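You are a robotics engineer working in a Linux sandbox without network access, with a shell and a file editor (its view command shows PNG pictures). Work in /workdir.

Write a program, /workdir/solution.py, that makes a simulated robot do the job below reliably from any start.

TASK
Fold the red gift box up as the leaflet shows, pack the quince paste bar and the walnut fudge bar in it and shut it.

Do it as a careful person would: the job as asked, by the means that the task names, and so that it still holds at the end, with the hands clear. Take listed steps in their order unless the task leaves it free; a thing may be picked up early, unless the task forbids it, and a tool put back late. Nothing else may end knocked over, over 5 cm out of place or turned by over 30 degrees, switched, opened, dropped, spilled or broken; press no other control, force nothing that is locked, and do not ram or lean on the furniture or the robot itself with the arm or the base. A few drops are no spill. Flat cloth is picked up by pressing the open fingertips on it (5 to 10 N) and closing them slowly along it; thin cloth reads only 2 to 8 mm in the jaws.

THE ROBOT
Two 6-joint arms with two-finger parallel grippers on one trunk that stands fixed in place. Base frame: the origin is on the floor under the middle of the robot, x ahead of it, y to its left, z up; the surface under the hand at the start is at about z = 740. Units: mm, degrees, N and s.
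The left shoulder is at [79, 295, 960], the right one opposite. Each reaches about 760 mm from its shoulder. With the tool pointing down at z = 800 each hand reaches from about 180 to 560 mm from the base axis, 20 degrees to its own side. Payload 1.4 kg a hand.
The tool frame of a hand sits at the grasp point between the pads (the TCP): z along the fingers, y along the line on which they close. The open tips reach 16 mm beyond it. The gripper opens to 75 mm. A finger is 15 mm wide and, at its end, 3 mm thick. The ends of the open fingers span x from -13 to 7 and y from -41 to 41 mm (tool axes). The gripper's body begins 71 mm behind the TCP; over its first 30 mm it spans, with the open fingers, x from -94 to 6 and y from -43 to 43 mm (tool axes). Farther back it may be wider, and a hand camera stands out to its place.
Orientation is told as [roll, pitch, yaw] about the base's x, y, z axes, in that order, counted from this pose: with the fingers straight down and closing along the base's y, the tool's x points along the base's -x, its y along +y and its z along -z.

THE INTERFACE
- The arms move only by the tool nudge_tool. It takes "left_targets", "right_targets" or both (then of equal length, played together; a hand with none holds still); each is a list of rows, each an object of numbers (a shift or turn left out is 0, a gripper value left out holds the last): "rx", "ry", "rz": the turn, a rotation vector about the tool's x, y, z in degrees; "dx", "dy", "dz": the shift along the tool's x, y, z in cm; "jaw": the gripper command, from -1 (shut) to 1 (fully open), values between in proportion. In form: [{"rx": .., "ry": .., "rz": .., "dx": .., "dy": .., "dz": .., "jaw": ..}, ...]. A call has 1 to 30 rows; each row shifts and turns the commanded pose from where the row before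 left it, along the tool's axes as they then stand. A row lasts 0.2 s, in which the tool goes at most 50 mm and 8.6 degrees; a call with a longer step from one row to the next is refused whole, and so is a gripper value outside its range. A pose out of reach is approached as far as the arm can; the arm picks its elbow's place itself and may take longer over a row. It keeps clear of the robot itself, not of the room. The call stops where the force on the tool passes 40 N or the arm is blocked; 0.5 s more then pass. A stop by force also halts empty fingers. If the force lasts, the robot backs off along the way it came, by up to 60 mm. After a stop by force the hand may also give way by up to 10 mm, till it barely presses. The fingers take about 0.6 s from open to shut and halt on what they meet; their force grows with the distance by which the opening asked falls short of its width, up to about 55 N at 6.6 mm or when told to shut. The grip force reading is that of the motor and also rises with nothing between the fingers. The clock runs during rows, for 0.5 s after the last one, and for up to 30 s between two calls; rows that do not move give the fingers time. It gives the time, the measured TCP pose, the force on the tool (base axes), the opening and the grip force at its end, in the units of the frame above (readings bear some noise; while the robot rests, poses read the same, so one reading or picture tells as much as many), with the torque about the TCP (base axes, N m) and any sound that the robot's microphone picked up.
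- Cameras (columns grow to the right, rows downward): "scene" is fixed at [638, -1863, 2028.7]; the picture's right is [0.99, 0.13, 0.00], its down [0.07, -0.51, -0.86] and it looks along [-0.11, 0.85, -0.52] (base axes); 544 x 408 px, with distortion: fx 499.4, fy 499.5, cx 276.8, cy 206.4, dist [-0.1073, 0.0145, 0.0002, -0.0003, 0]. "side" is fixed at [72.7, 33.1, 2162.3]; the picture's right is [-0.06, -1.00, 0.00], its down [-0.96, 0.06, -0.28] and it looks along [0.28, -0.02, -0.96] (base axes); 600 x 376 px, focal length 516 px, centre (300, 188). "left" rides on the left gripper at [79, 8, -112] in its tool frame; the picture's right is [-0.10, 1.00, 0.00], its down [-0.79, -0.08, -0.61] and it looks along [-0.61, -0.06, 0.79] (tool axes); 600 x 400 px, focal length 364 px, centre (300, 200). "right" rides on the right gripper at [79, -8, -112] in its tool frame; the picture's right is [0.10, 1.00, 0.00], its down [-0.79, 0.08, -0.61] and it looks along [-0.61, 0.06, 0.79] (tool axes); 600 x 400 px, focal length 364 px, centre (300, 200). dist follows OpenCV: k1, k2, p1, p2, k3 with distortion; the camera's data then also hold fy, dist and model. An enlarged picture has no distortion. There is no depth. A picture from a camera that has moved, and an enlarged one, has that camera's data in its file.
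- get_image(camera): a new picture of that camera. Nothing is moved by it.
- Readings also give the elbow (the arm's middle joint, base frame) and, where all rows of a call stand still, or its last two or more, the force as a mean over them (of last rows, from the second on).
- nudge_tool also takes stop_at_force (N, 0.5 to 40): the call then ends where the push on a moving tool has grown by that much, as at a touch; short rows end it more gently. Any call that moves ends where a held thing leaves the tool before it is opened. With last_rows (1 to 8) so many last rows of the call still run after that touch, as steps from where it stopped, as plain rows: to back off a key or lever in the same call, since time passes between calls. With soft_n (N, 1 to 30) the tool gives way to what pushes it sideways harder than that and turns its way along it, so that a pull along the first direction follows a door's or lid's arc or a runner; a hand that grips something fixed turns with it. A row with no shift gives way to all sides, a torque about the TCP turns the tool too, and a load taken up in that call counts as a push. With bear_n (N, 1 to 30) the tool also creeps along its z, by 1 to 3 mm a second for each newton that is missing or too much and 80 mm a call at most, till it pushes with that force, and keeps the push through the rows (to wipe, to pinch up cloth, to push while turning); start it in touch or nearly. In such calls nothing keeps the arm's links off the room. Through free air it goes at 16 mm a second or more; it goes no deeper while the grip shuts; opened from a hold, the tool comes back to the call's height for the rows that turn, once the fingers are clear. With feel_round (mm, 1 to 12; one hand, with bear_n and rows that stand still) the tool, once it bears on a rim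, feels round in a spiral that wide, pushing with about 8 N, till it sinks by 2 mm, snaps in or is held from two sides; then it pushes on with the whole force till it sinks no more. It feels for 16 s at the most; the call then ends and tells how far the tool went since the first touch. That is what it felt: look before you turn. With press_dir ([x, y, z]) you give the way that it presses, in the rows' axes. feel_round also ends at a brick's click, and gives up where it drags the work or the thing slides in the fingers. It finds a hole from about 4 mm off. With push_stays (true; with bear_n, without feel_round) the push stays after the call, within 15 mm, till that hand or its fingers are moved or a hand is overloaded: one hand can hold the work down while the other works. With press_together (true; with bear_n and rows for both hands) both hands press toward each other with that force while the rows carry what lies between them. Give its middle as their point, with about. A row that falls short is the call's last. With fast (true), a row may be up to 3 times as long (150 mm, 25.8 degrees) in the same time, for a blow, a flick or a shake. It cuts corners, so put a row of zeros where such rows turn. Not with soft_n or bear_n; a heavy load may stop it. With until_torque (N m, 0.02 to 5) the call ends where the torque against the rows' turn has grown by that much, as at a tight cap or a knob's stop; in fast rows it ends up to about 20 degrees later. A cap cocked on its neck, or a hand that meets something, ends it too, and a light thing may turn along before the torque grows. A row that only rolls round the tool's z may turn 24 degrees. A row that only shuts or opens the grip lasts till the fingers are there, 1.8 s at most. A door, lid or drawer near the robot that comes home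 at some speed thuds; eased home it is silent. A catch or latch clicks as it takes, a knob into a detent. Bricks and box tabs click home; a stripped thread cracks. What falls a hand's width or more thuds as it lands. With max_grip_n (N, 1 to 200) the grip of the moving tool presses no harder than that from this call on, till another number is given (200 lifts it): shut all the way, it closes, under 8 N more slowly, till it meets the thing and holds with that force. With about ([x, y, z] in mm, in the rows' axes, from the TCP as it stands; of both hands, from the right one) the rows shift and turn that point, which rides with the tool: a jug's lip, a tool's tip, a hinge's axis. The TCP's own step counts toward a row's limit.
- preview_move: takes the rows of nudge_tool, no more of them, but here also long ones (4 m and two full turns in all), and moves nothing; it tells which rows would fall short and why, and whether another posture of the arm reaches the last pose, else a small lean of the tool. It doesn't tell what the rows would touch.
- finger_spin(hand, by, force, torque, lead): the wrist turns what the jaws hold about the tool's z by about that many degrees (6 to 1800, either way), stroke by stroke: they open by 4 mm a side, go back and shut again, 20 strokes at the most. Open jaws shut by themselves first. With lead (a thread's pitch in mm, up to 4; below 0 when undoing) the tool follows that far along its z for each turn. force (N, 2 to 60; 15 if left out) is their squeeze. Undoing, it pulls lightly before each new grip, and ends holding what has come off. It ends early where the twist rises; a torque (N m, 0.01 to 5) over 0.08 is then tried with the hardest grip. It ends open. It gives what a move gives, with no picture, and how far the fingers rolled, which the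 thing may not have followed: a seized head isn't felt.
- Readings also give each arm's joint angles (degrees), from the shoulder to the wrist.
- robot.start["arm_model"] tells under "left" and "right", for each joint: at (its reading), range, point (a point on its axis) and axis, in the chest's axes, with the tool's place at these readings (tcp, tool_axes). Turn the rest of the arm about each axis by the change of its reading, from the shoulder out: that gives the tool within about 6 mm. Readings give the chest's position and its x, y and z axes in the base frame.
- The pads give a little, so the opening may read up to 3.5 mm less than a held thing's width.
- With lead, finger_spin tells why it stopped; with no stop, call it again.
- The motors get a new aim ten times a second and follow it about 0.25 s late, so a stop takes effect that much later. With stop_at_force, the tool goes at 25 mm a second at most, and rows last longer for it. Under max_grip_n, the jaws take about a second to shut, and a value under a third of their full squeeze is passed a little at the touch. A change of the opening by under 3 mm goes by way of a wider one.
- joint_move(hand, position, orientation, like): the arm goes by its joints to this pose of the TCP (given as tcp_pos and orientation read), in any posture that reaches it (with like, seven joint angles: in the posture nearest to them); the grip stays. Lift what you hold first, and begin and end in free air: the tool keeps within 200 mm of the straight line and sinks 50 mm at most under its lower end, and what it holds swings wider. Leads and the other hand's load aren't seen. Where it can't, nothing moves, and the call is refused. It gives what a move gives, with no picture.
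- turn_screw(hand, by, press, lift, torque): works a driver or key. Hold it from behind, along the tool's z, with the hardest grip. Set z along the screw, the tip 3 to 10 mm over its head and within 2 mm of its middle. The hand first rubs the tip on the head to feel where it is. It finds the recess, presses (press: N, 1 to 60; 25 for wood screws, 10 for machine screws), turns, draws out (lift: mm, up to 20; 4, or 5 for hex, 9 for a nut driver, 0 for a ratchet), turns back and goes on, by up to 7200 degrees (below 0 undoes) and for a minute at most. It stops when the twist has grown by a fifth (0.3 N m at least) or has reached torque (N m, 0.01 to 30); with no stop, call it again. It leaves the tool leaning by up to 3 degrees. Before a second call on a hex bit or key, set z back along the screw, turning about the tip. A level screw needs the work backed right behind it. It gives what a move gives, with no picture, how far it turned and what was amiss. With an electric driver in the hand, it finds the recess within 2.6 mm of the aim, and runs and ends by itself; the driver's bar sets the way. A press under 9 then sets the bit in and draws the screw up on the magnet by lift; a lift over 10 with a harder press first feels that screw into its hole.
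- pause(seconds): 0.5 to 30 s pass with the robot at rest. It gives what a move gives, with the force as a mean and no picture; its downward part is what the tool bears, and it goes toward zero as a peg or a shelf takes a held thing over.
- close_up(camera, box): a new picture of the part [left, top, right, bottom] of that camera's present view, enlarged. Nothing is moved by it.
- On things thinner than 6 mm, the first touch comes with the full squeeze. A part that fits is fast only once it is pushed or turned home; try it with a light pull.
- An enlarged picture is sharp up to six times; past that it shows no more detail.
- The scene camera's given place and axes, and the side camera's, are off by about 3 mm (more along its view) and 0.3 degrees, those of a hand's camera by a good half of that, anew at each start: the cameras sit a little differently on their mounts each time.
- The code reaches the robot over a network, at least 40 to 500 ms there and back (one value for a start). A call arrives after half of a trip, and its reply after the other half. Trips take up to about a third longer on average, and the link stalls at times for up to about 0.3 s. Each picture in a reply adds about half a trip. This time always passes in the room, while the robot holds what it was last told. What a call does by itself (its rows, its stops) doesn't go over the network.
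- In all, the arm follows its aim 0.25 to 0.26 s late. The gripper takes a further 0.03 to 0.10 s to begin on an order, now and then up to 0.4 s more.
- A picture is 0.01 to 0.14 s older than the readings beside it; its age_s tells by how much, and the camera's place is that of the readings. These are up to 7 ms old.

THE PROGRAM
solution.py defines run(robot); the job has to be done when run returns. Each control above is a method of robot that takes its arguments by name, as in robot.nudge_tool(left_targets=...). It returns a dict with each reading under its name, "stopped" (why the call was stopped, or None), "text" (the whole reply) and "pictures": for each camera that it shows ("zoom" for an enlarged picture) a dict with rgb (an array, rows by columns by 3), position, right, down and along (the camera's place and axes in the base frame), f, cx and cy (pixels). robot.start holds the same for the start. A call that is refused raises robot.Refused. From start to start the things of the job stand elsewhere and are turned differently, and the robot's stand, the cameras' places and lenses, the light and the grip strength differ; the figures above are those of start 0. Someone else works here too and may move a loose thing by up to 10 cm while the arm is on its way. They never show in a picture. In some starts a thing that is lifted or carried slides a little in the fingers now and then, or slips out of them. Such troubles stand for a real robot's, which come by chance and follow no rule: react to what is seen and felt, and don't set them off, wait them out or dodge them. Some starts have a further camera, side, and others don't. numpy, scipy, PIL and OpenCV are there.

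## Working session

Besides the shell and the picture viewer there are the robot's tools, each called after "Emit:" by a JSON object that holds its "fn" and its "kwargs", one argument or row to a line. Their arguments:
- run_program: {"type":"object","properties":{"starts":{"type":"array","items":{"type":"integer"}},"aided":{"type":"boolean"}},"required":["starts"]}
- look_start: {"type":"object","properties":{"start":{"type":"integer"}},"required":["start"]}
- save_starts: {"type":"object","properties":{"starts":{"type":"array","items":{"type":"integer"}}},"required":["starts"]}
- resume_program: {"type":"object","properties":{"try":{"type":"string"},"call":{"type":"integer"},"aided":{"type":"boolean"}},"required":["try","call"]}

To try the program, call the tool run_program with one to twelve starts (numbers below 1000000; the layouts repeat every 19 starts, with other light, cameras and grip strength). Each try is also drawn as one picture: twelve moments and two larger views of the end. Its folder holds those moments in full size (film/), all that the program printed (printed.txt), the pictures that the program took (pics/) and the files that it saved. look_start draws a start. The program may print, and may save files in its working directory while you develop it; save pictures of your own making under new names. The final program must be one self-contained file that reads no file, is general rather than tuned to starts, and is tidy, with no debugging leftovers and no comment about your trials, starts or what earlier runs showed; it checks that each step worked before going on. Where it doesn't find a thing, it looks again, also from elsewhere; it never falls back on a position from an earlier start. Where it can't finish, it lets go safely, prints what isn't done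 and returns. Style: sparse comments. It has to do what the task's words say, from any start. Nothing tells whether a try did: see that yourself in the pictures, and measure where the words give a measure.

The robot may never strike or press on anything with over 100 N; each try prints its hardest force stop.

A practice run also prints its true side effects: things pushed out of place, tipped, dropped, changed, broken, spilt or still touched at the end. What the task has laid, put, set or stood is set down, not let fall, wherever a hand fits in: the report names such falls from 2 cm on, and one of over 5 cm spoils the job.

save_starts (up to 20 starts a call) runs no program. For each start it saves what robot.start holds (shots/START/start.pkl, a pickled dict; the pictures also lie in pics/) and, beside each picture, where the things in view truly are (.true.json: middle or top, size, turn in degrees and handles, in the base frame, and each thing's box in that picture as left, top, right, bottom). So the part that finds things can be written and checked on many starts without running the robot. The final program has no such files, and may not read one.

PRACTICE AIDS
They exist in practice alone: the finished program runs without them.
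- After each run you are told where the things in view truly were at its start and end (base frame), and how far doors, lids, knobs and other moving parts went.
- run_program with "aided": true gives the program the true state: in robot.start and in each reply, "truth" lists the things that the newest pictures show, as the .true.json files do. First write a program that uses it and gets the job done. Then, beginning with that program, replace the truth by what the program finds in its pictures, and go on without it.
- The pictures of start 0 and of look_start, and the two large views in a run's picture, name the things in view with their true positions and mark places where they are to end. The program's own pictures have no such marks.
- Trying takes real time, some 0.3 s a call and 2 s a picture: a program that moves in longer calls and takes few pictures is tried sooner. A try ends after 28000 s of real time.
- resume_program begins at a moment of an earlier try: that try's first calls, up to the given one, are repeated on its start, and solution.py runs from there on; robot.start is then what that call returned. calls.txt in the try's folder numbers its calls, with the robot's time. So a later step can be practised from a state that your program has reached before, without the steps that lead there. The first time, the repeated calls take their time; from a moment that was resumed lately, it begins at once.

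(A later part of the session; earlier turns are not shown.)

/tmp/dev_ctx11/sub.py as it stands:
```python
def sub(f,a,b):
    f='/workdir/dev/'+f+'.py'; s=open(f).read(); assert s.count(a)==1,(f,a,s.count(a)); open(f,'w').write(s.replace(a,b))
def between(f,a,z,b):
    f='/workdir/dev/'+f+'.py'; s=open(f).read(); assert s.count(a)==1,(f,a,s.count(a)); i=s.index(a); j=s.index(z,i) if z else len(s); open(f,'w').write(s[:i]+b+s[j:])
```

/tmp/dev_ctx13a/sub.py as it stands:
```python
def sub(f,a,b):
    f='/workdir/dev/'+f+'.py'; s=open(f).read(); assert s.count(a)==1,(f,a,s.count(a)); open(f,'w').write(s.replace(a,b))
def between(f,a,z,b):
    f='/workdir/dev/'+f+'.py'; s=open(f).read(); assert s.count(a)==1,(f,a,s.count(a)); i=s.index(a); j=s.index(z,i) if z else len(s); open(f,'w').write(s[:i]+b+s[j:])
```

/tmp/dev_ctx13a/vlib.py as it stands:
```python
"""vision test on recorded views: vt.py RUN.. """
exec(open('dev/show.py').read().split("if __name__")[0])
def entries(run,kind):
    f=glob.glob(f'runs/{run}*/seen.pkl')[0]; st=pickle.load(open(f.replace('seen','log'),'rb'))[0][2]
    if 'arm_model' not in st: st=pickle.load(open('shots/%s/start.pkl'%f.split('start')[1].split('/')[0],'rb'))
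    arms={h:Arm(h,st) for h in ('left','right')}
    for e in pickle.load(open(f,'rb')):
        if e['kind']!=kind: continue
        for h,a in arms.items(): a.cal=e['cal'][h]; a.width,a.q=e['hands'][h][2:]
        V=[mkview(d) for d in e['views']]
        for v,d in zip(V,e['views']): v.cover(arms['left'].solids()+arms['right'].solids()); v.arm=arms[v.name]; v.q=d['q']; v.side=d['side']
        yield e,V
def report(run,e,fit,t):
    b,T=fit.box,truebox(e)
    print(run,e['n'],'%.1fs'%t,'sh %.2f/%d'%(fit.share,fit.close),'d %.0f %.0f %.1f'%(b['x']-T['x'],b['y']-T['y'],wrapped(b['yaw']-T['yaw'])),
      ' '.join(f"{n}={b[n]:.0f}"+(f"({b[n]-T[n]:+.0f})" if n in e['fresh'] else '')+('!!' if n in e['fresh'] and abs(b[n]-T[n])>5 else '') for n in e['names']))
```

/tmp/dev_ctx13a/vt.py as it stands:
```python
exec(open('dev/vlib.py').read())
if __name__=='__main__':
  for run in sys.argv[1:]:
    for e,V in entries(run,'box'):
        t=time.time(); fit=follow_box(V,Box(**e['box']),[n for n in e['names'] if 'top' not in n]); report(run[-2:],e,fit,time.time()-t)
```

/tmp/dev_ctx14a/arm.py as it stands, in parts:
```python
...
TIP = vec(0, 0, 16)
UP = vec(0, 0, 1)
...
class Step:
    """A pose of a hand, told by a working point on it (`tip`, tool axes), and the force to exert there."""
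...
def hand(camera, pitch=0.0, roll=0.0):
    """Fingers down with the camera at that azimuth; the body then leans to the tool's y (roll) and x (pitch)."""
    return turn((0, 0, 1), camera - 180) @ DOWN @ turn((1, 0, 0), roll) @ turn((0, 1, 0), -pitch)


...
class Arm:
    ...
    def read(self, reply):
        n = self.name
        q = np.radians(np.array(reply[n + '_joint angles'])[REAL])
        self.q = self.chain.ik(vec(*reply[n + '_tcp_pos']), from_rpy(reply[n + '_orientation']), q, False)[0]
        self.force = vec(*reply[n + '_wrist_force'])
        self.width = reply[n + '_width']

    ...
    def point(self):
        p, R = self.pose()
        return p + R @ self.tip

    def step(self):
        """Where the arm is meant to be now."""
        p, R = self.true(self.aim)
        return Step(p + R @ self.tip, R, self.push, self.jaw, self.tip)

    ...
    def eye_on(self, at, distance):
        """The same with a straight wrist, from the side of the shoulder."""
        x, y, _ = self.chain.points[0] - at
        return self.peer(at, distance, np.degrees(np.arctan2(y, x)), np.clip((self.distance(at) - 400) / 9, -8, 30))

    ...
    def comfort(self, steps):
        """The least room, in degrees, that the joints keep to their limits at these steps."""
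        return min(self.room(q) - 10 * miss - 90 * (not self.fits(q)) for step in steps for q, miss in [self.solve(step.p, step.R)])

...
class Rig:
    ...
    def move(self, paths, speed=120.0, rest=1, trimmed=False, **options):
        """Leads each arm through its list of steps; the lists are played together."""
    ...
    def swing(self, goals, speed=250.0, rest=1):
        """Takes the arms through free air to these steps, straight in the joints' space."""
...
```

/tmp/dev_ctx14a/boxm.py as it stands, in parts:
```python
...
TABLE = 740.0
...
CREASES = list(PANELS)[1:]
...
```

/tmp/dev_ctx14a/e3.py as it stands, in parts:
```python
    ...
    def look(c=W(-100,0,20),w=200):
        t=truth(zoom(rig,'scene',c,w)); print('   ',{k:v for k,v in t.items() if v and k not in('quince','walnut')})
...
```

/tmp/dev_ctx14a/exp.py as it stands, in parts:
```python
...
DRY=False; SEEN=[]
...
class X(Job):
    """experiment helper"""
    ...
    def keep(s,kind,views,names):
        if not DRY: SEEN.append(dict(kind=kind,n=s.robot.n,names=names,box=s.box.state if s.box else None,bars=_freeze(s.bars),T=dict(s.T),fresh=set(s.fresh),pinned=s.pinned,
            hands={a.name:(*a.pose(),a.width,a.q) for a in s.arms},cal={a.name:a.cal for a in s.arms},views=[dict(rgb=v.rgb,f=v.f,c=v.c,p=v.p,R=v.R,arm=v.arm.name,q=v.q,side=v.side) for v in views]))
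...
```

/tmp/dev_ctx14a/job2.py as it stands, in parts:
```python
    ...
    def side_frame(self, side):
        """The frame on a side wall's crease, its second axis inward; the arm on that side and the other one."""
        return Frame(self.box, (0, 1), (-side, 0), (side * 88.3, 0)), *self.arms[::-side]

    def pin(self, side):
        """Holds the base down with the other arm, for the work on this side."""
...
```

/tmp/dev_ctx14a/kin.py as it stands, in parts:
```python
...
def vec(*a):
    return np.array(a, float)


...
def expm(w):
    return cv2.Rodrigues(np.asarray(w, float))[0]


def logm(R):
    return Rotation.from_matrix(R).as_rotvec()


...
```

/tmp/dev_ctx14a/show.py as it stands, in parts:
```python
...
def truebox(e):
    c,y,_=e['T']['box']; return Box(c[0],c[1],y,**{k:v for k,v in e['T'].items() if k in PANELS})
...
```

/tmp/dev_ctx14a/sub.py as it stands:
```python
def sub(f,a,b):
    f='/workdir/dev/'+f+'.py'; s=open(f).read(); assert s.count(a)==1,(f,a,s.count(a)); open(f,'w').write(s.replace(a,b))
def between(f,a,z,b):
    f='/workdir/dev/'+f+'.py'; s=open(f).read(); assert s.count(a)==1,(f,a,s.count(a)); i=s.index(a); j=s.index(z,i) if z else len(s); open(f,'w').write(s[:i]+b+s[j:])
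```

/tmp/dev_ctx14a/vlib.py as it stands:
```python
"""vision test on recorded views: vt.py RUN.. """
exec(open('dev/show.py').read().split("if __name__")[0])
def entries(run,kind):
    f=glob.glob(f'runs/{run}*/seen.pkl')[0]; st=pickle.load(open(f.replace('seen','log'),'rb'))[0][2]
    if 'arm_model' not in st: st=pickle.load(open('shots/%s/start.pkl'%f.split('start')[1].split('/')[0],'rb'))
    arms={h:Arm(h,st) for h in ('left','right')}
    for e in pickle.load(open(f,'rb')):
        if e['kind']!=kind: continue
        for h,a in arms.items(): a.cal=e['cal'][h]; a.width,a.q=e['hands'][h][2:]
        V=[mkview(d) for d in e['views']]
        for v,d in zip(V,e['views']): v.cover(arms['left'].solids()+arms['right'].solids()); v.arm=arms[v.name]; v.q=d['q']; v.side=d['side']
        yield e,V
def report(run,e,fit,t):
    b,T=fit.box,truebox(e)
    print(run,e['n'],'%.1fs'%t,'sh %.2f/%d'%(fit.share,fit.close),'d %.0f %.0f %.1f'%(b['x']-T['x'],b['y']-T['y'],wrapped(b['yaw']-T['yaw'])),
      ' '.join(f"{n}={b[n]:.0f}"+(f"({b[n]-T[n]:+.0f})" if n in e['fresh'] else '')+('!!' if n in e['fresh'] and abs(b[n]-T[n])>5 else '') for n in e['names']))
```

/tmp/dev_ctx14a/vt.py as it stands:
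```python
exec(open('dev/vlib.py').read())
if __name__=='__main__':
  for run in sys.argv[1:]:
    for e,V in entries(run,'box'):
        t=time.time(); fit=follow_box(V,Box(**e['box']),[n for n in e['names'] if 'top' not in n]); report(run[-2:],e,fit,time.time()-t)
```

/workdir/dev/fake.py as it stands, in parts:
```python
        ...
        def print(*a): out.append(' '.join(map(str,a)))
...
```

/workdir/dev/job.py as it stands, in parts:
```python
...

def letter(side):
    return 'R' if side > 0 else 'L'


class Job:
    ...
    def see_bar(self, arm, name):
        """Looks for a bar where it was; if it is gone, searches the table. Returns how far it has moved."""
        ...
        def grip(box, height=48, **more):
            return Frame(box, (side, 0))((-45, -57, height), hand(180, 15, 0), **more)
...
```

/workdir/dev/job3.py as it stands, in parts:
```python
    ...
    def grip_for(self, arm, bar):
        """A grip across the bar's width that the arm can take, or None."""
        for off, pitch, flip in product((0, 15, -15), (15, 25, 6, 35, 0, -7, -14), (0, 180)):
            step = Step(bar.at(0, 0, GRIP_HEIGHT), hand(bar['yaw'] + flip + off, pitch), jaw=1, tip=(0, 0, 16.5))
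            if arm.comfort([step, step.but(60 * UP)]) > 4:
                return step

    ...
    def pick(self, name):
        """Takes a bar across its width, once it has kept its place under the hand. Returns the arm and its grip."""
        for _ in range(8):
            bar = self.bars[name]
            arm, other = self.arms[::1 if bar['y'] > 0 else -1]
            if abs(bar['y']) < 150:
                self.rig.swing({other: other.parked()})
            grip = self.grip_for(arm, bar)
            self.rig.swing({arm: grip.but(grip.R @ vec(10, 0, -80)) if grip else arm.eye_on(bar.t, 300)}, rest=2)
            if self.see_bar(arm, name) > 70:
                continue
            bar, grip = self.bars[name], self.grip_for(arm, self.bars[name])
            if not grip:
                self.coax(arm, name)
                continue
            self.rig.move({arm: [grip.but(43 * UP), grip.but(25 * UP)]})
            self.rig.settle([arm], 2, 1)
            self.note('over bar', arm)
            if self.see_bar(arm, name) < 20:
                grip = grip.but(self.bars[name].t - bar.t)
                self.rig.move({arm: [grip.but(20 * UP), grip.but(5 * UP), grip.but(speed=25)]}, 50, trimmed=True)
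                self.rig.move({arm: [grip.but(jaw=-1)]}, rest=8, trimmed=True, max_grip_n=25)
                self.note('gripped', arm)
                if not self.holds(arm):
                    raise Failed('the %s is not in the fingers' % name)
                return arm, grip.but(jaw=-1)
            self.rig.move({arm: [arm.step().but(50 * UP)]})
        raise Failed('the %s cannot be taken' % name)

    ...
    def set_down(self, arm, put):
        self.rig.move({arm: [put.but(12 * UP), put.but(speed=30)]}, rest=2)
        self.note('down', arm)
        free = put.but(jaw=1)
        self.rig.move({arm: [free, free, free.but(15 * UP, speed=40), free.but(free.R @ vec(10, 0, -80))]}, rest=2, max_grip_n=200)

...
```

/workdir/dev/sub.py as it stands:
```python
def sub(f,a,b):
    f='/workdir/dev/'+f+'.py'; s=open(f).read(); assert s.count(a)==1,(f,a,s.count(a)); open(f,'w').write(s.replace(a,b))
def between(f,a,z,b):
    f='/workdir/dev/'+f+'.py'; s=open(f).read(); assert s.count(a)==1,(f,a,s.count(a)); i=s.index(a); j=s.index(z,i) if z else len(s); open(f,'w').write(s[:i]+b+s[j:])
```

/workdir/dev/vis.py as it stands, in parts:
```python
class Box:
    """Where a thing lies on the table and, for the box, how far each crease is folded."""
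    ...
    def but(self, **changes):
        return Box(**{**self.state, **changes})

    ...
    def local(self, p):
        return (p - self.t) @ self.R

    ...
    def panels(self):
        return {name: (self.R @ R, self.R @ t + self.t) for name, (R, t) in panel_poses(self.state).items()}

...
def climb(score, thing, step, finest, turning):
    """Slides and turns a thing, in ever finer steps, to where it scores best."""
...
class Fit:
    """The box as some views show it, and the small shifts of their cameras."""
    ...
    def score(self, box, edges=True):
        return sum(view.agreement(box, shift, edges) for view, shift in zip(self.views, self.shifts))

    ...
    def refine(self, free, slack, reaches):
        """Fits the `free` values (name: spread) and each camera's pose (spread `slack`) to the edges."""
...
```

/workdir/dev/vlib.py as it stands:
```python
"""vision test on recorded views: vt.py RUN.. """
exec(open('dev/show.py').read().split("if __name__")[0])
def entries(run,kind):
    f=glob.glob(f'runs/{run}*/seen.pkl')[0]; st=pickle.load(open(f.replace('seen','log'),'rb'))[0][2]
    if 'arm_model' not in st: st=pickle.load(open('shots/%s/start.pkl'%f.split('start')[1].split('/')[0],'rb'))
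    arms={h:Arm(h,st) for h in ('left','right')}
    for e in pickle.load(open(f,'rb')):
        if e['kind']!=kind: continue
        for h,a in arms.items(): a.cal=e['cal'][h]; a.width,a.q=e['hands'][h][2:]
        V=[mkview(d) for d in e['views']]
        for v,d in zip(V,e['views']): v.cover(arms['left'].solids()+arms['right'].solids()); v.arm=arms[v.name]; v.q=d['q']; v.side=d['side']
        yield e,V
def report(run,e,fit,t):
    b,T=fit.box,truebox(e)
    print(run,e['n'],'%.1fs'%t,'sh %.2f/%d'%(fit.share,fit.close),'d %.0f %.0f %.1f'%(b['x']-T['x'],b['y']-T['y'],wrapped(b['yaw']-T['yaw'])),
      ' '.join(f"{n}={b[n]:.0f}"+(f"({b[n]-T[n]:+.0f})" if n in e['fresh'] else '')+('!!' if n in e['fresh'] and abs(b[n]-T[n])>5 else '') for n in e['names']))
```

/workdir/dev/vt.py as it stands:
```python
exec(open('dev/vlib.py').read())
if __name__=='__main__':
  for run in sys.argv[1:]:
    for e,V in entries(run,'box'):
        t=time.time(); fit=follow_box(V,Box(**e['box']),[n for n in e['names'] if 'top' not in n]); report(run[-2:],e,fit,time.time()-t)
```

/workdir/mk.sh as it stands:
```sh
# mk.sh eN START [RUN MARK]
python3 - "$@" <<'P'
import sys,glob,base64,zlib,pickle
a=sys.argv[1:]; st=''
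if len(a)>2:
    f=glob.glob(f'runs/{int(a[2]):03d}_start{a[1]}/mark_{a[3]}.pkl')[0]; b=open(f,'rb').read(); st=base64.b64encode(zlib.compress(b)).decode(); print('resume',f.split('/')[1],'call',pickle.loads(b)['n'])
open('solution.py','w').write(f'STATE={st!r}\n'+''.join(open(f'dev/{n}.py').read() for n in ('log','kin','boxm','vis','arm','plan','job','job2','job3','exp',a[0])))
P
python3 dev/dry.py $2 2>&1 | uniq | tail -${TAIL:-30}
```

View /tmp/v.png

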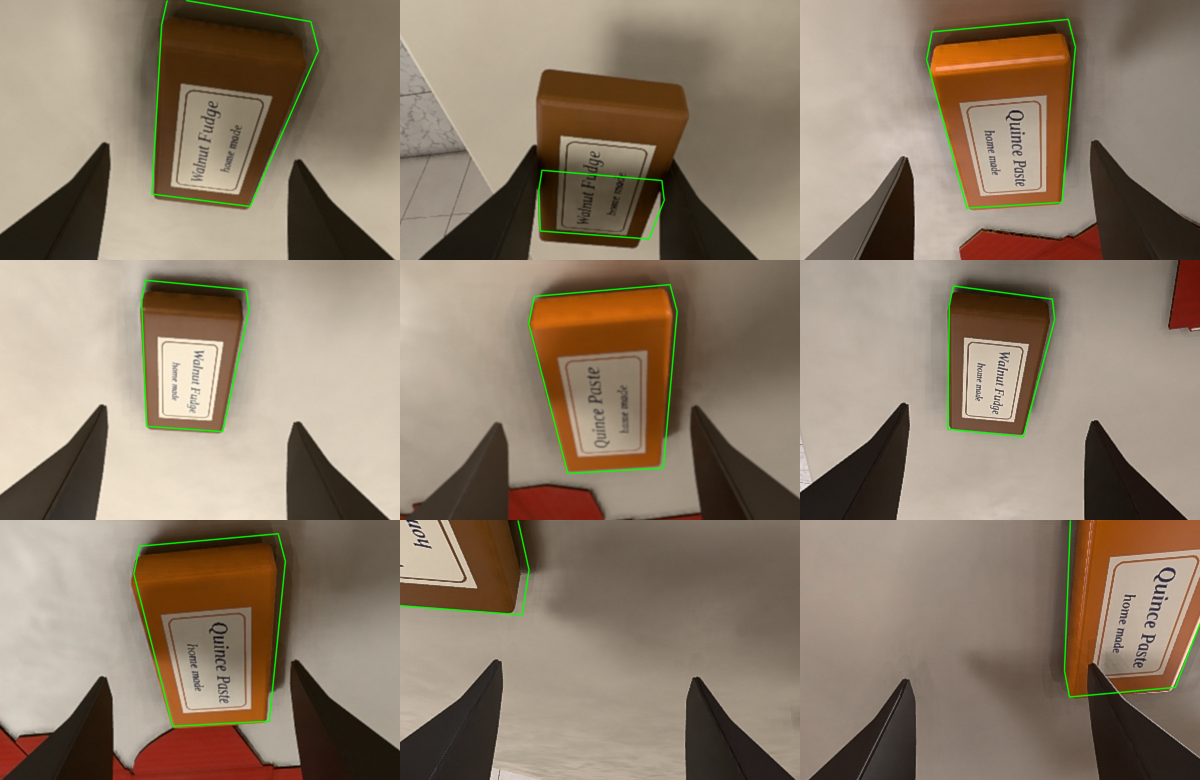

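```bash
cd /workdir; python3 - <<'P'
import sys; sys.path.insert(0,'/workdir/dev')
from sub import *
sub('job',"""def letter(side):""","""def backed(grip):
    return grip.but(grip.R @ vec(10, 0, -80))


def letter(side):""")
sub('job3',"arm.comfort([step, step.but(60 * UP)]) > 4","arm.comfort([step, step.but(60 * UP), backed(step)]) > 4")
sub('job3',"free.but(free.R @ vec(10, 0, -80))","backed(free)")
sub('job3',"""        for _ in range(8):
            bar = self.bars[name]""","""        for close in 5 * [True] + 3 * [False]:
            bar = self.bars[name]""")
sub('job3',"grip.but(grip.R @ vec(10, 0, -80)) if grip else arm.eye_on(bar.t, 300)","backed(grip) if grip and close else arm.eye_on(bar.t, 300)")
sub('job3',"""            self.rig.move({arm: [grip.but(43 * UP), grip.but(25 * UP)]})
""","""            if np.linalg.norm(logm(arm.step().R.T @ grip.R)) > 0.5:
                self.rig.swing({arm: backed(grip)})
            self.rig.move({arm: [grip.but(43 * UP), grip.but(25 * UP)]})
""")
sub('job3',"if self.see_bar(arm, name) < 20:","if not close or self.see_bar(arm, name) < 20:")
P
for s in 22 23 24 32 34 56; do echo "--- $s"; sed -n '/MARK raise_front/,/MARK raise_left/p' runs/085_start$s/printed.txt | grep -E '^(hold|front off|see|bear. [lr]|fear. [lr]|pin|Start)' | head -14| sed -E 's/(inner|top|outer|wing).=[-0-9.]+ //g; s/ w[0-9.]+ \|//' | cut -c1-170; done
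```

```text
--- 22
hold r 119 tip (28 23 0) err (1 -1 -1) F (4 0 20) bearL=-13 bearR=-13 front=13 back=73 lid=-4 box 399,23,741 -166 0
front off l 127 tip (21 -141 86) err (-2 -1 -1) F (1 1 -2) fearR=-13 fearL=-13 bearR=-13 front=86 back=73 lid=-4 tuck=-1.3 box 399,23,741 -167 0
see 130 sh 0.94/753 at 405 30 -165 d 6 7 2.1 back=72(-0) front=87(+1) lid=-4(+0) fearL=-13(-0) fearR=-12(+1)
see 137 sh 0.95/703 at 427 -7 -90 d 7 7 1.4 back=72 front=86 lid=-5
pin l 142 tip (-39 -11 -4) err (-3 5 3) F (-2 -5 24) fearR=-13 fearL=-13 bearL=-13 front=86 back=72 lid=-5 box 420,-14,741 -91 0
bearR r 144 tip (44 59 31) err (1 -13 -7) F (1 -2 2) fearR=-13 fearL=-13 bearL=-13 bearR=24 front=86 back=80 lid=-4 box 420,-15,741 -91 0
fearR r 147 tip (48 -26 21) err (4 7 2) F (0 3 -2) fearR=149 fearL=-13 bearL=-13 bearR=21 front=77 back=80 lid=-4 box 421,-15,741 -91 0
see 150 sh 0.93/136 at 428 -5 -90 d 7 10 1.1 front=76(-0) back=80(+0) fearR=86(-1) bearR=20(-1)
bearR r 153 tip (37 53 27) err (5 -8 -3) F (1 -3 1) fearR=87 fearL=-13 bearL=-1.2 bearR=129 front=76 back=15 box 419,-16,741 -93 0
see 156 sh 0.91/238 at 426 -7 -92 d 6 9 1.1 front=76(-0) back=26(+1) fearR=86(-1) bearR=74(-1)
bearR r 159 tip (43 60 10) err (-1 8 15) F (1 -5 3) fearR=87 fearL=-13 bearR=115 front=76 back=2.4 box 420,-16,741 -93 0
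see 162 sh 0.86/234 at 428 -7 -92 d 7 9 1.4 front=76(-0) back=12(+1) fearR=86(-2) bearR=72(-1)
bearR r 165 tip (42 60 7) err (1 12 17) F (2 -4 4) fearR=87 fearL=-13 bearR=120 front=76 back=2.3 box 422,-16,741 -92 0
see 168 sh 0.88/238 at 430 -7 -91 d 7 9 1.2 front=76(-0) back=11(+1) fearR=85(-2) bearR=69(-1)
--- 23
hold l 96 tip (-34 32 0) err (4 0 -1) F (-3 1 20) front=12 bearL=-13 back=74 bearR=-13 box 425,-42,741 -13 0
front off r 105 tip (-14 -133 85) err (1 0 0) F (0 0 -2) front=89 bearL=-13 fearR=-21 fearL=-21 back=74 tuck=-1.2 box 425,-42,741 -13 0
see 108 sh 0.81/663 at 432 -37 -12 d 7 5 0.6 back=75(+1) front=89(-0) lid=-2(-2) fearL=-20(+1) fearR=-21(+0)
see 115 sh 0.95/696 at 424 -1 -91 d 7 6 0.2 back=74 front=89 lid=-1(-0)
pin l 120 tip (-39 -8 -1) err (-2 2 0) F (-3 -3 26) front=87 bearL=-13 fearR=-21 fearL=-21 back=74 box 417,-7,741 -91 0
bearR r 122 tip (48 51 28) err (0 -9 -4) F (2 -2 2) front=87 bearL=-13 fearR=-21 fearL=-21 back=66 bearR=152 box 418,-7,741 -91 0
fearR r 125 tip (49 -26 25) err (5 7 -1) F (0 3 -1) front=78 bearL=-13 fearR=152 fearL=-21 back=68 bearR=89 box 418,-7,741 -91 0
see 128 sh 0.97/196 at 425 -0 -91 d 7 7 -0.1 front=79(+0) back=68(-0) fearR=89(-0) bearR=88(-1)
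see 132 sh 0.91/652 at 425 -1 -90 d 8 5 0.5 front=77 back=69
pin r 137 tip (31 -6 1) err (-1 1 -1) F (4 -5 25) front=78 fearR=89 fearL=-21 back=68 bearR=89 box 417,-6,741 -91 0
bearL l 139 tip (-60 49 25) err (1 -5 -1) F (-2 -3 1) front=78 bearL=147 fearR=89 fearL=-21 back=60 bearR=89 box 418,-6,741 -91 0
fearL l 142 tip (-60 -33 23) err (-5 10 1) F (0 3 -2) front=77 bearL=86 fearR=89 fearL=162 back=67 bearR=89 box 418,-6,741 -91 0
see 145 sh 0.91/177 at 425 -1 -90 d 7 5 0.6 front=77(-0) back=68(+1) fearL=95(-0) bearL=87(+0)
--- 24
hold r 113 tip (35 33 0) err (-4 -2 0) F (3 1 19) front=13 bearL=-13 back=74 bearR=-13 lid=-3 box 425,43,741 -166 0
front off l 122 tip (17 -133 85) err (-1 0 0) F (1 1 -2) fearL=-16 front=88 fearR=-16 back=73 bearR=-13 lid=-3 tuck=-1.3 box 426,43,741 -166 0
see 125 sh 0.91/738 at 431 41 -167 d 5 -2 -0.7 back=72(-1) front=89(+1) lid=-2(+1) fearL=-15(+1) fearR=-14(+2)
see 132 sh 0.94/707 at 426 -1 -89 d 6 -4 -0.1 back=73 front=87 lid=-4
pin l 137 tip (-32 -8 -3) err (1 2 3) F (-2 -5 24) fearL=-16 front=88 fearR=-16 bearL=-13 back=72 lid=-3 box 420,3,741 -89 0
bearR r 139 tip (60 50 25) err (-1 -6 -1) F (2 -3 3) fearL=-16 front=88 fearR=-16 bearL=-12 back=64 bearR=149 lid=-3 box 420,3,741 -89 0
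fearR r 142 tip (59 -30 23) err (4 9 1) F (0 2 -2) fearL=-16 front=77 fearR=153 bearL=-12 back=67 bearR=87 lid=-3 box 421,2,741 -89 0
see 145 sh 0.96/197 at 428 -0 -90 d 7 -2 -0.5 front=77(+0) back=67(+0) fearR=90(-0) bearR=86(-1)
see 149 sh 0.92/615 at 427 -2 -89 d 7 -5 -0.1 front=77 back=67
pin r 154 tip (39 -8 -1) err (0 2 1) F (2 -5 25) fearL=-16 front=77 fearR=90 back=67 bearR=87 lid=-3 box 420,3,741 -89 0
bearL l 156 tip (-51 55 25) err (2 -8 -1) F (-2 -3 3) fearL=-16 front=77 fearR=90 bearL=151 back=62 bearR=87 lid=-3 box 420,3,741 -89 0
fearL l 159 tip (-49 -32 24) err (-6 8 0) F (-1 3 -2) fearL=158 front=76 fearR=90 bearL=88 back=66 bearR=87 lid=-3 box 421,3,741 -89 0
see 162 sh 0.90/183 at 428 -2 -89 d 7 -5 0.3 front=75(+0) back=67(+0) fearL=93(-0) bearL=89(+0)
--- 32
hold l 113 tip (-45 22 -2) err (3 -1 1) F (-1 -2 19) bearL=-13 front=13 back=76 bearR=-13 box 429,-36,741 -11 0
front off r 122 tip (-29 -144 86) err (1 0 0) F (0 1 -1) fearL=-14 bearL=-13 front=87 back=76 fearR=-14 tuck=-1.3 box 429,-36,741 -11 0
see 125 sh 0.81/651 at 422 -38 -12 d -7 -2 -0.6 back=77(+1) front=87(+0) lid=-2(-2) fearL=-13(+1) fearR=-14(-0)
see 132 sh 0.93/719 at 430 2 -91 d -6 -2 -0.9 back=75 front=87 lid=-1
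pin l 137 tip (-34 -21 -3) err (2 2 2) F (-3 -5 25) fearL=-13 bearL=-13 front=87 back=75 fearR=-13 box 436,4,741 -90 0
bearR r 139 tip (56 36 25) err (1 -7 -1) F (3 -3 1) fearL=-13 bearL=-11 front=87 back=62 fearR=-13 bearR=152 box 437,4,741 -90 0
fearR r 142 tip (57 -43 24) err (5 9 0) F (2 2 -2) fearL=-13 bearL=-11 front=77 back=66 fearR=153 bearR=89 box 437,4,741 -90 0
see 145 sh 0.98/193 at 430 3 -91 d -7 -0 -1.1 front=77(-0) back=66(-0) fearR=89(-1) bearR=88(-1)
see 149 sh 0.94/622 at 430 1 -91 d -6 -3 -0.6 front=77 back=67
pin r 154 tip (37 -22 -2) err (0 3 2) F (3 -4 22) fearL=-13 front=77 back=67 fearR=89 bearR=89 box 436,4,741 -90 0
bearL l 156 tip (-55 41 24) err (4 -8 0) F (-2 -2 2) fearL=-13 bearL=156 front=77 back=64 fearR=89 bearR=89 box 437,4,741 -90 0
fearL l 159 tip (-55 -45 22) err (-3 9 2) F (0 3 -3) fearL=158 bearL=91 front=77 back=67 fearR=89 bearR=89 box 437,4,741 -90 0
see 162 sh 0.93/184 at 431 1 -91 d -6 -3 -0.5 front=77(-0) back=67(+0) fearL=92(-1) bearL=91(-0)
--- 34
hold r 124 tip (25 24 -1) err (-1 1 0) F (1 -1 19) front=12 back=75 bearR=-14 bearL=-14 lid=-4 box 406,29,741 -170 0
front off l 133 tip (13 -138 86) err (-1 -2 0) F (1 1 -2) front=88 fearR=-20 fearL=-20 back=75 bearR=-14 lid=-4 tuck=-1.3 box 406,29,741 -170 0
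see 136 sh 0.83/675 at 416 33 -169 d 10 4 1.2 back=75(+0) front=90(+2) lid=-4(-1) fearL=-20(-0) fearR=-20(+0)
see 143 sh 0.96/712 at 428 -2 -89 d 11 5 0.7 back=75 front=89 lid=-4
pin l 148 tip (-37 -2 -2) err (-2 0 1) F (-3 -4 24) front=88 fearR=-20 fearL=-20 back=74 bearL=-14 lid=-4 box 417,-7,741 -90 0
bearR r 150 tip (49 55 27) err (0 -7 -3) F (1 -3 3) front=88 fearR=-20 fearL=-20 back=68 bearR=149 bearL=-14 lid=-4 box 417,-7,741 -90 0
fearR r 153 tip (51 -23 25) err (5 9 -2) F (0 2 -2) front=77 fearR=152 fearL=-20 back=69 bearR=87 bearL=-14 lid=-4 box 418,-7,741 -90 0
see 156 sh 0.98/194 at 430 -3 -90 d 12 5 0.3 front=77(+0) back=69(-0) fearR=89(+0) bearR=86(-1)
see 160 sh 0.93/612 at 429 -3 -89 d 12 4 0.6 front=77 back=69
pin r 165 tip (32 -1 0) err (-1 1 0) F (4 -4 26) front=77 fearR=89 fearL=-20 back=69 bearR=87 lid=-4 box 417,-7,741 -90 0
bearL l 167 tip (-60 57 27) err (2 -8 -3) F (-2 -3 3) front=77 fearR=89 fearL=-20 back=60 bearR=87 bearL=149 lid=-4 box 418,-7,741 -90 0
fearL l 170 tip (-57 -26 24) err (-6 7 0) F (0 3 -2) front=77 fearR=89 fearL=158 back=67 bearR=87 bearL=87 lid=-4 box 418,-7,741 -90 0
see 173 sh 0.92/183 at 430 -2 -89 d 12 4 0.8 front=77(-0) back=67(-0) fearL=93(+1) bearL=87(+0)
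--- 56
hold l 121 tip (-44 32 -2) err (5 2 1) F (-2 0 19) bearL=-10 front=13 back=75 lid=-0.5 bearR=-10 box 406,-45,741 -15 0
front off r 130 tip (-21 -130 86) err (1 0 -1) F (-1 1 -1) fearR=-18 bearL=-10 front=88 back=74 lid=-0.5 fearL=-18 tuck=-1.3 box 406,-45,741 -15 0
see 133 sh 0.80/649 at 407 -36 -14 d 1 9 1.3 back=75(+1) front=88(+0) lid=-2(-1) fearL=-17(+0) fearR=-17(+0)
see 140 sh 0.96/682 at 417 1 -91 d -1 11 1.1 back=72 front=88 lid=-0(+0)
pin l 145 tip (-44 -20 -3) err (-1 5 2) F (-2 -2 24) fearR=-18 bearL=-10 front=88 back=72 lid=-0.5 fearL=-18 box 418,-10,741 -92 0
bearR r 147 tip (42 45 24) err (0 -7 0) F (2 -2 2) fearR=-18 bearL=-9 front=88 back=59 lid=-0.5 bearR=148 fearL=-18 box 418,-10,741 -93 0
fearR r 150 tip (46 -36 22) err (4 10 2) F (1 4 -3) fearR=152 bearL=-9 front=78 back=65 lid=-0.5 bearR=87 fearL=-18 box 419,-10,741 -93 0
see 153 sh 0.99/191 at 419 2 -91 d -0 12 1.9 front=78(+0) back=65(-0) fearR=89(-0) bearR=86(-1)
see 157 sh 0.94/654 at 418 1 -91 d 0 10 2.4 front=77 back=66
pin r 162 tip (25 -13 -1) err (0 1 1) F (4 -5 25) fearR=89 bearL=-9 front=78 back=65 lid=-0.5 bearR=86 fearL=-18 box 418,-9,741 -93 0
bearL l 164 tip (-70 43 24) err (4 -6 0) F (-3 -2 2) fearR=89 bearL=154 front=78 back=63 lid=-0.5 bearR=86 fearL=-18 box 418,-9,741 -93 0
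fearL l 167 tip (-64 -42 24) err (-4 9 0) F (-1 3 -2) fearR=89 bearL=90 front=77 back=66 lid=-0.5 bearR=86 fearL=158 box 419,-9,741 -93 0
see 170 sh 0.91/185 at 419 2 -91 d -0 11 2.4 front=77(-0) back=66(+0) fearL=92(-0) bearL=90(+0)
```

```bash
cd /workdir; ls runs/085_start22/pics | head -80 | tr '\n' ' '; sed -n '140,157p' runs/085_start22/calls.txt | cut -c1-200; ls runs/085_start22/film
```

```text
000_left.json 000_left.png 000_right.json 000_right.png 000_scene.json 000_scene.png 000_side.json 000_side.png 005_left.json 005_left.png 007_left.json 007_left.png 011_left.json 011_left.png 014_left.json 014_left.png 016_left.json 016_left.png 019_left.json 019_left.png 023_right.json 023_right.png 025_right.json 025_right.png 029_right.json 029_right.png 032_right.json 032_right.png 034_right.json 034_right.png 037_right.json 037_right.png 041_left.json 041_left.png 042_right.json 042_right.png 044_left.json 044_left.png 048_left.json 048_left.png 057_left.json 057_left.png 061_left.json 061_left.png 062_right.json 062_right.png 066_left.json 066_left.png 067_right.json 067_right.png 073_left.json 073_left.png 074_right.json 074_right.png 077_left.json 077_left.png 078_right.json 078_right.png 081_left.json 081_left.png 082_right.json 082_right.png 089_left.json 089_left.png 090_right.json 090_right.png 093_left.json 093_left.png 094_right.json 094_right.png 100_left.json 100_left.png 101_right.json 101_right.png 105_left.json 105_left.png 115_right.json 115_right.png 139_left.json 139_left.png 140 315.1 s nudge_tool
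141 315.3 s get_image
142 317.7 s nudge_tool
143 323.4 s nudge_tool
144 329.1 s pause
145 332.1 s nudge_tool
146 336.8 s nudge_tool
147 342.5 s pause
148 345.4 s nudge_tool
149 349.0 s nudge_tool
150 349.3 s get_image
151 358.7 s nudge_tool
152 359.7 s nudge_tool
153 365.4 s pause
154 368.3 s nudge_tool
155 372.1 s nudge_tool
156 372.3 s get_image
157 383.9 s nudge_tool
00_0s.png
01_25s.png
02_51s.png
03_80s.png
04_106s.png
05_141s.png
06_174s.png
07_230s.png
08_292s.png
09_368s.png
10_460s.png
11_577s.png
```

```bash
cd /workdir; grep -hE '^bear[LR] [lr] ' runs/08[0-4]*/printed.txt | sed -E 's/(inner|top|outer|wing|fear).=[-0-9.]+ //g; s/ w[0-9.]+ \|//' | cut -c1-130 | head -30
cat > dev/t59.py <<'P'
exec(open('dev/vlib.py').read())
for run in sys.argv[1:]:
  for kind in 'glance',:
    for e,V in entries(run,kind):
        B=Box(**e['box']); T=truebox(e); B=B.but(**{k:T[k] for k in CREASES})
        for v in V:
            fit=Fit([v],B); fit.box=climb(lambda b:fit.score(b,False),B,8,1,.5)[0]; fit.refine(dict(x=20,y=20,yaw=5),(5,.7),(20,12,8,5,3,3))
            p,R=e['hands'][v.name][:2]; tip=p+R@TIP
            seen=fit.box.local(v.p+fit.shifts[0,:3]+expm(np.radians(fit.shifts[0,3:]))@(tip-v.p))
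            print(run,e['n'],v.name,'sh %.2f/%d'%(fit.share,fit.close),'believed',B.local(tip).round(),'seen-believed',(seen-B.local(tip)).round(1))
P
python3 dev/t59.py 085_start22 085_start24 085_start56
```

```text
bearR r 124 tip (55 45 27) err (-1 -9 -3) F (2 -3 2) front=85 bearR=146 bearL=-10 back=61 lid=-6 box 427,4,741 -90 0
bearL l 136 tip (-56 43 23) err (1 -4 1) F (-2 -4 2) front=74 bearR=85 bearL=147 back=59 lid=-6 box 428,4,741 -90 0
bearR r 98 tip (55 43 29) err (-1 -7 -5) F (2 -3 2) front=88 back=60 bearL=-9 bearR=143 box 424,-1,741 -89 0
bearL l 110 tip (-55 46 23) err (2 -7 1) F (-1 -3 3) front=77 back=62 bearL=154 bearR=83 box 424,0,741 -89 0
bearR r 105 tip (54 41 26) err (0 -5 -2) F (2 -4 2) bearR=149 front=86 back=66 lid=0.5 bearL=-13 box 420,-3,741 -89 0
bearL l 117 tip (-55 47 23) err (2 -8 1) F (-2 -3 2) bearR=87 front=76 back=62 bearL=155 box 420,-2,741 -89 0
bearR r 119 tip (56 42 28) err (-1 -7 -4) F (2 -4 2) bearR=149 back=66 bearL=-13 front=85 box 428,-7,741 -89 0
bearL l 131 tip (-55 43 27) err (1 -4 -3) F (-2 -4 2) bearR=87 back=62 bearL=146 front=77 box 428,-7,741 -89 0
bearR r 111 tip (54 42 27) err (0 -8 -3) F (2 -3 3) front=85 bearR=145 bearL=-12 back=65 lid=-6 box 428,2,741 -90 0
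bearL l 123 tip (-52 42 25) err (-1 -4 -1) F (-2 -4 2) front=73 bearR=85 bearL=145 back=59 lid=-6 box 428,3,741 -90 0
bearR r 110 tip (55 42 27) err (0 -6 -3) F (1 -3 2) bearR=147 back=66 front=87 bearL=-12 box 424,0,741 -90 0
bearL l 122 tip (-56 43 23) err (1 -4 1) F (-2 -4 2) bearR=86 back=61 front=76 bearL=149 box 425,0,741 -90 0
bearR r 101 tip (53 44 27) err (1 -8 -3) F (2 -3 3) front=87 back=61 bearL=-10 bearR=145 lid=-0.5 box 423,-1,741 -89 0
bearL l 113 tip (-55 47 24) err (2 -6 0) F (-2 -3 2) front=76 back=60 bearL=149 bearR=85 lid=-0.5 box 423,-1,741 -89 0
bearR r 109 tip (52 43 26) err (1 -7 -2) F (1 -3 3) bearR=151 front=86 back=65 bearL=-12 box 419,0,741 -89 0
bearL l 121 tip (-55 46 23) err (2 -6 1) F (-1 -3 3) bearR=88 front=76 back=62 bearL=155 box 419,1,741 -89 0
bearR r 88 tip (54 41 25) err (1 -5 -1) F (2 -3 2) bearR=152 lid=-3 back=65 bearL=-12 front=86 box 428,-1,741 -89 0
bearL l 100 tip (-56 46 23) err (1 -6 1) F (-2 -3 2) bearR=89 lid=-3 back=61 bearL=151 front=78 box 429,-1,741 -89 0
bearR r 174 tip (47 39 27) err (0 -7 -3) F (2 -3 2) front=86 bearL=-13 back=67 bearR=153 box 430,-8,741 -90 0
bearL l 191 tip (-64 38 24) err (3 -5 0) F (-2 -3 2) front=76 bearL=143 back=61 bearR=89 box 430,-7,741 -90 0
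085_start22 51 left sh 0.84/87 believed [-150.  -66.   14.] seen-believed [-0.4  2.5  0.2]
085_start22 51 right sh 0.88/53 believed [117. 131.  16.] seen-believed [-1.4 -2.3 -1.5]
085_start22 64 left sh 0.65/66 believed [-146.  -68.   13.] seen-believed [-1.5  3.3  2.4]
085_start22 64 right sh 0.83/53 believed [ 90. 227.  12.] seen-believed [-0.6 -0.4 -0.5]
085_start22 74 left sh 0.70/74 believed [-144.  -68.   12.] seen-believed [-1.3  2.9  2.4]
085_start22 74 right sh 0.86/55 believed [ 91. 227.  13.] seen-believed [-0.4  0.7 -0.6]
085_start22 83 left sh 0.87/107 believed [ 28. -76.  11.] seen-believed [-1.2  0.6  3.1]
085_start22 117 right sh 0.65/39 believed [28. 25. 16.] seen-believed [ 1.6  4.2 -0.1]
085_start22 141 left sh 0.58/85 believed [-31.  -6.  18.] seen-believed [-0.3  0.5  2.9]
085_start24 54 left sh 0.60/36 believed [-146.  -65.   14.] seen-believed [-0.4  2.5 -1. ]
085_start24 54 right sh 0.97/60 believed [ 89. 228.  14.] seen-believed [-2.1  0.1  1.2]
085_start24 67 left sh 0.61/67 believed [-148.  -67.   14.] seen-believed [-1.9  3.1 -0.1]
085_start24 67 right sh 0.81/51 believed [ 88. 229.  13.] seen-believed [-2.2  1.1  0.4]
085_start24 76 left sh 0.83/102 believed [ 25. -75.  10.] seen-believed [-0.4  2.   1.9]
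085_start24 111 right sh 0.67/40 believed [31. 25. 16.] seen-believed [0.7 3.  0.6]
085_start24 136 left sh 0.58/80 believed [-34.  -6.  17.] seen-believed [-0.8  0.7  1.9]
085_start24 153 right sh 0.80/144 believed [33. -8. 18.] seen-believed [1.  1.6 0.7]
085_start24 200 left sh 0.60/88 believed [-34.  -6.  19.] seen-believed [-1.3  0.3  1.7]
085_start24 247 right sh 0.90/280 believed [195. -78. 278.] seen-believed [ 1.5 -0.9  0.7]
085_start24 265 left sh 0.86/285 believed [-198.  -80.  279.] seen-believed [-3.6  1.8 -1.2]
085_start56 76 left sh 0.68/41 believed [-90. 230.  16.] seen-believed [ 0.8 -0.9  0.2]
085_start56 76 right sh 0.74/64 believed [148. -69.  12.] seen-believed [ 0.4  1.3 -0.7]
085_start56 85 right sh 0.92/108 believed [-28. -77.   9.] seen-believed [0.3 0.6 0.8]
085_start56 119 left sh 0.66/40 believed [-32.  24.  16.] seen-believed [-1.1  2.   0.8]
085_start56 144 left sh 0.48/71 believed [-33.  -8.  20.] seen-believed [ 0.5 -0.6  0.8]
085_start56 161 right sh 0.43/74 believed [32. -7. 17.] seen-believed [1.5 2.1 1.3]
085_start56 208 left sh 0.39/61 believed [-32.  -8.  19.] seen-believed [-0.8 -0.3  0.2]
085_start56 256 right sh 0.91/294 believed [201. -75. 277.] seen-believed [ 1.7 -1.8  0.2]
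085_start56 274 left sh 0.85/272 believed [-195.  -84.  280.] seen-believed [-2.7 -1.5 -0.1]
```

```bash
cd /workdir; cat > dev/e37.py <<'P'
def go(robot):
    s=X(robot); side=1
    s.pin(side); W,arm,_=s.side_frame(side); name,sg='bearR',1
    def on(angle, force=0.0, speed=None):
        pitch = np.clip(angle * 0.35, 0, 42)
        E, t = s.box.but(**{name: angle}).panels[name]
        p = E @ vec(side * 123, sg * 72, -5) + t
        p[2] = TABLE + 18 + max(angle, 0) / 25
        return Step(p, W((0, 0, 0), hand(180, pitch, -48)).R, force * E[:, 2], -1, speed=speed)
    def back(step, by): return step.but(W.R @ vec(0, -0.75, 0.65) * by)
    first = on(min(s.box[name], 0)).but(W.R @ vec(25, 0, 0))
    s.names=['back']
    for st in [[back(first, 80).but(speed=200), first], [on(0, 1.5, 60)], [on(25, 2.5)], [on(50, 3.5)], [on(75, 3.5)], [on(100, 3.5)],[on(125, 3.5)], [on(152, 3.7)]]:
        s.rig.move({arm:st},100,rest=0); s.st(arm,'ear'); print('   believed',s.box.local(arm.point()).round(),'goal',s.box.local(st[-1].at).round())
        if not DRY: s.keep('ear',[s.rig.look(arm),s.rig.look(s.L)],['back'])
P
sh mk.sh e37 22 85 fold_right_ears_in
```

```text
resume 085_start22 call 137
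== lean right 2 [ 528. -186.  810.]
sim time 18.39999999999998
```

Emit:
{"fn": "resume_program", "kwargs": {
  "try": "085_start22",
  "call": 137,
  "aided": true
}}

```text
start 22: the program ran to its end; ended at 328 s after 29 calls; force stops 0; side effects: gift box is still touched; gift box right back ear is still touched; picture: runs/086_start22/film.png
truly, at the start (base frame, mm): red gift box middle [427.0, -131.0, 741.0], turned -100.0 degrees; quince paste bar middle [458.0, 297.0, 749.0], turned 46.0 degrees; red gift box inside top [431.0, -131.0, 743.0], turned -100.0 degrees; walnut fudge bar middle [523.0, -435.0, 749.0], turned -40.0 degrees; red gift box right inner wall middle [393.0, -320.0, 741.0], turned to 0.0 degrees (shut 90.0, open 0.0); red gift box right wall top middle [399.0, -285.0, 741.0], turned to 0.0 degrees (shut 90.0, open 0.0); red gift box right front ear middle [324.0, -223.0, 741.0], turned to -0.0 degrees (shut 90.0, open 0.0); red gift box right outer wall middle [405.0, -250.0, 741.0], turned to -0.0 degrees (shut 90.0, open 0.0); red gift box left inner wall middle [461.0, 58.0, 741.0], turned to 0.0 degrees (shut 90.0, open 0.0)
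truly, at the end (base frame, mm): red gift box middle [420.0, -16.0, 741.0], turned -92.0 degrees; quince paste bar middle [395.0, 388.0, 749.0], turned 15.0 degrees; red gift box inside top [424.0, -16.0, 743.0], turned -92.0 degrees; walnut fudge bar middle [523.0, -435.0, 749.0], turned -40.0 degrees; red gift box right back ear middle [476.0, -80.0, 773.0], turned to 161.0 degrees (shut 90.0, open 0.0); red gift box front wall middle [364.0, -14.0, 774.0], turned to 85.7 degrees (shut 90.0, open 0.0); red gift box back wall middle [486.0, -18.0, 772.0], turned to 68.3 degrees (shut 90.0, open 0.0); red gift box right outer wall middle [416.0, -137.0, 741.0], turned to 0.0 degrees (shut 90.0, open 0.0); red gift box left front ear middle [363.0, 95.0, 772.0], turned to -11.2 degrees (shut 90.0, open 0.0); red gift box left outer wall middle [424.0, 105.0, 742.0], turned to 0.2 degrees (shut 90.0, open 0.0); red gift box right lid wing middle [518.0, -120.0, 849.0], turned to 0.2 degrees (shut 90.0, open 0.0); red gift box right wall top middle [415.0, -173.0, 742.0], turned to 0.1 degrees (shut 90.0, open 0.0); red gift box right front ear middle [356.0, -122.0, 772.0], turned to -11.2 degrees (shut 90.0, open 0.0); red gift box left back ear middle [495.0, 90.0, 768.0], turned to -14.7 degrees (shut 90.0, open 0.0); red gift box lid middle [521.0, -19.0, 849.0], turned to -4.7 degrees (shut 90.0, open 0.0); red gift box left wall top middle [426.0, 141.0, 742.0], turned to 0.2 degrees (shut 90.0, open 0.0)
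truly, parts that move: red gift box right inner wall turns from 90 (shut) to 0 (open) degrees: 0 at the start, -0.1 to 0 on the way, 0 at the end; red gift box right wall top turns from 90 (shut) to 0 (open) degrees: 0 at the start, -0.2 to 0.1 on the way, 0.1 at the end; red gift box right front ear turns from 90 (shut) to 0 (open) degrees: -0 at the start, -25.3 to 0.3 on the way, -11.2 at the end; red gift box right outer wall turns from 90 (shut) to 0 (open) degrees: -0 at the start, -0.8 to 0.2 on the way, 0 at the end; red gift box left inner wall turns from 90 (shut) to 0 (open) degrees: 0 at the start, 0 to 0.3 on the way, 0.3 at the end; red gift box left wall top turns from 90 (shut) to 0 (open) degrees: 0 at the start, -0.1 to 0.3 on the way, 0.2 at the end; red gift box left front ear turns from 90 (shut) to 0 (open) degrees: -0 at the start, -25.3 to 0.2 on the way, -11.2 at the end; red gift box left outer wall turns from 90 (shut) to 0 (open) degrees: -0 at the start, -0.1 to 3.5 on the way, 0.2 at the end
glance 141 3 gain 4121 of 141102
pin l 142 tip (-40 -13 -3) err (-3 5 3) F (-2 -5 25) w0.0 | fearR=-11 fearL=-11 bearL=-15 front=86 back=73 lid=-5 box 421,-15,741 -91 0
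== lean right 2 [ 528. -186.  810.]
ear r 143 tip (108 105 1) err (1 3 17) F (1 4 -2) w0.0 | fearL=-11 bearL=-15 bearR=-15 front=86 back=73 lid=-5 box 421,-15,741 -91 0
   believed [119.  96.   1.] goal [120.  99.  18.]
ear r 146 tip (108 94 22) err (3 -17 -4) F (0 5 -1) w0.0 | fearR=-11 fearL=-11 bearL=-15 bearR=16 front=86 back=77 box 420,-16,741 -92 0
   believed [121.  82.  22.] goal [123.  66.  18.]
ear r 149 tip (109 66 10) err (1 -4 9) F (2 4 -3) w0.0 | fearR=-11 fearL=-11 bearL=-15 bearR=20 front=86 back=79 box 420,-16,741 -92 0
   believed [121.  54.  10.] goal [122.  50.  19.]
ear r 152 tip (99 51 17) err (4 -3 3) F (2 4 -2) w0.0 | fearR=-11 fearL=-11 bearL=-15 bearR=47 front=86 back=81 box 420,-16,741 -92 0
   believed [110.  39.  17.] goal [114.  36.  20.]
ear r 155 tip (83 38 22) err (7 -1 -1) F (2 3 -3) w0.0 | fearR=-11 fearL=-11 bearL=-15 bearR=84 front=86 back=84 box 420,-16,741 -92 0
   believed [94. 27. 22.] goal [101.  26.  21.]
ear r 158 tip (68 37 27) err (6 -4 -5) F (1 2 -2) w0.0 | fearR=-11 fearL=-11 bearL=-15 bearR=109 front=86 back=79 box 420,-16,741 -92 0
   believed [79. 27. 27.] goal [84. 23. 22.]
ear r 161 tip (56 44 30) err (2 -8 -7) F (1 0 2) w0.0 | fearR=-11 fearL=-11 bearL=-15 bearR=129 front=86 back=70 box 420,-16,741 -92 0
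   believed [67. 35. 30.] goal [68. 26. 23.]
ear r 164 tip (45 58 26) err (-2 -12 -2) F (3 -3 3) w0.0 | fearR=-11 fearL=-11 bearL=-15 bearR=160 front=86 back=68 lid=-5 box 420,-16,741 -92 0
   believed [57. 49. 26.] goal [54. 37. 24.]
real time 53.1 calls 166
```

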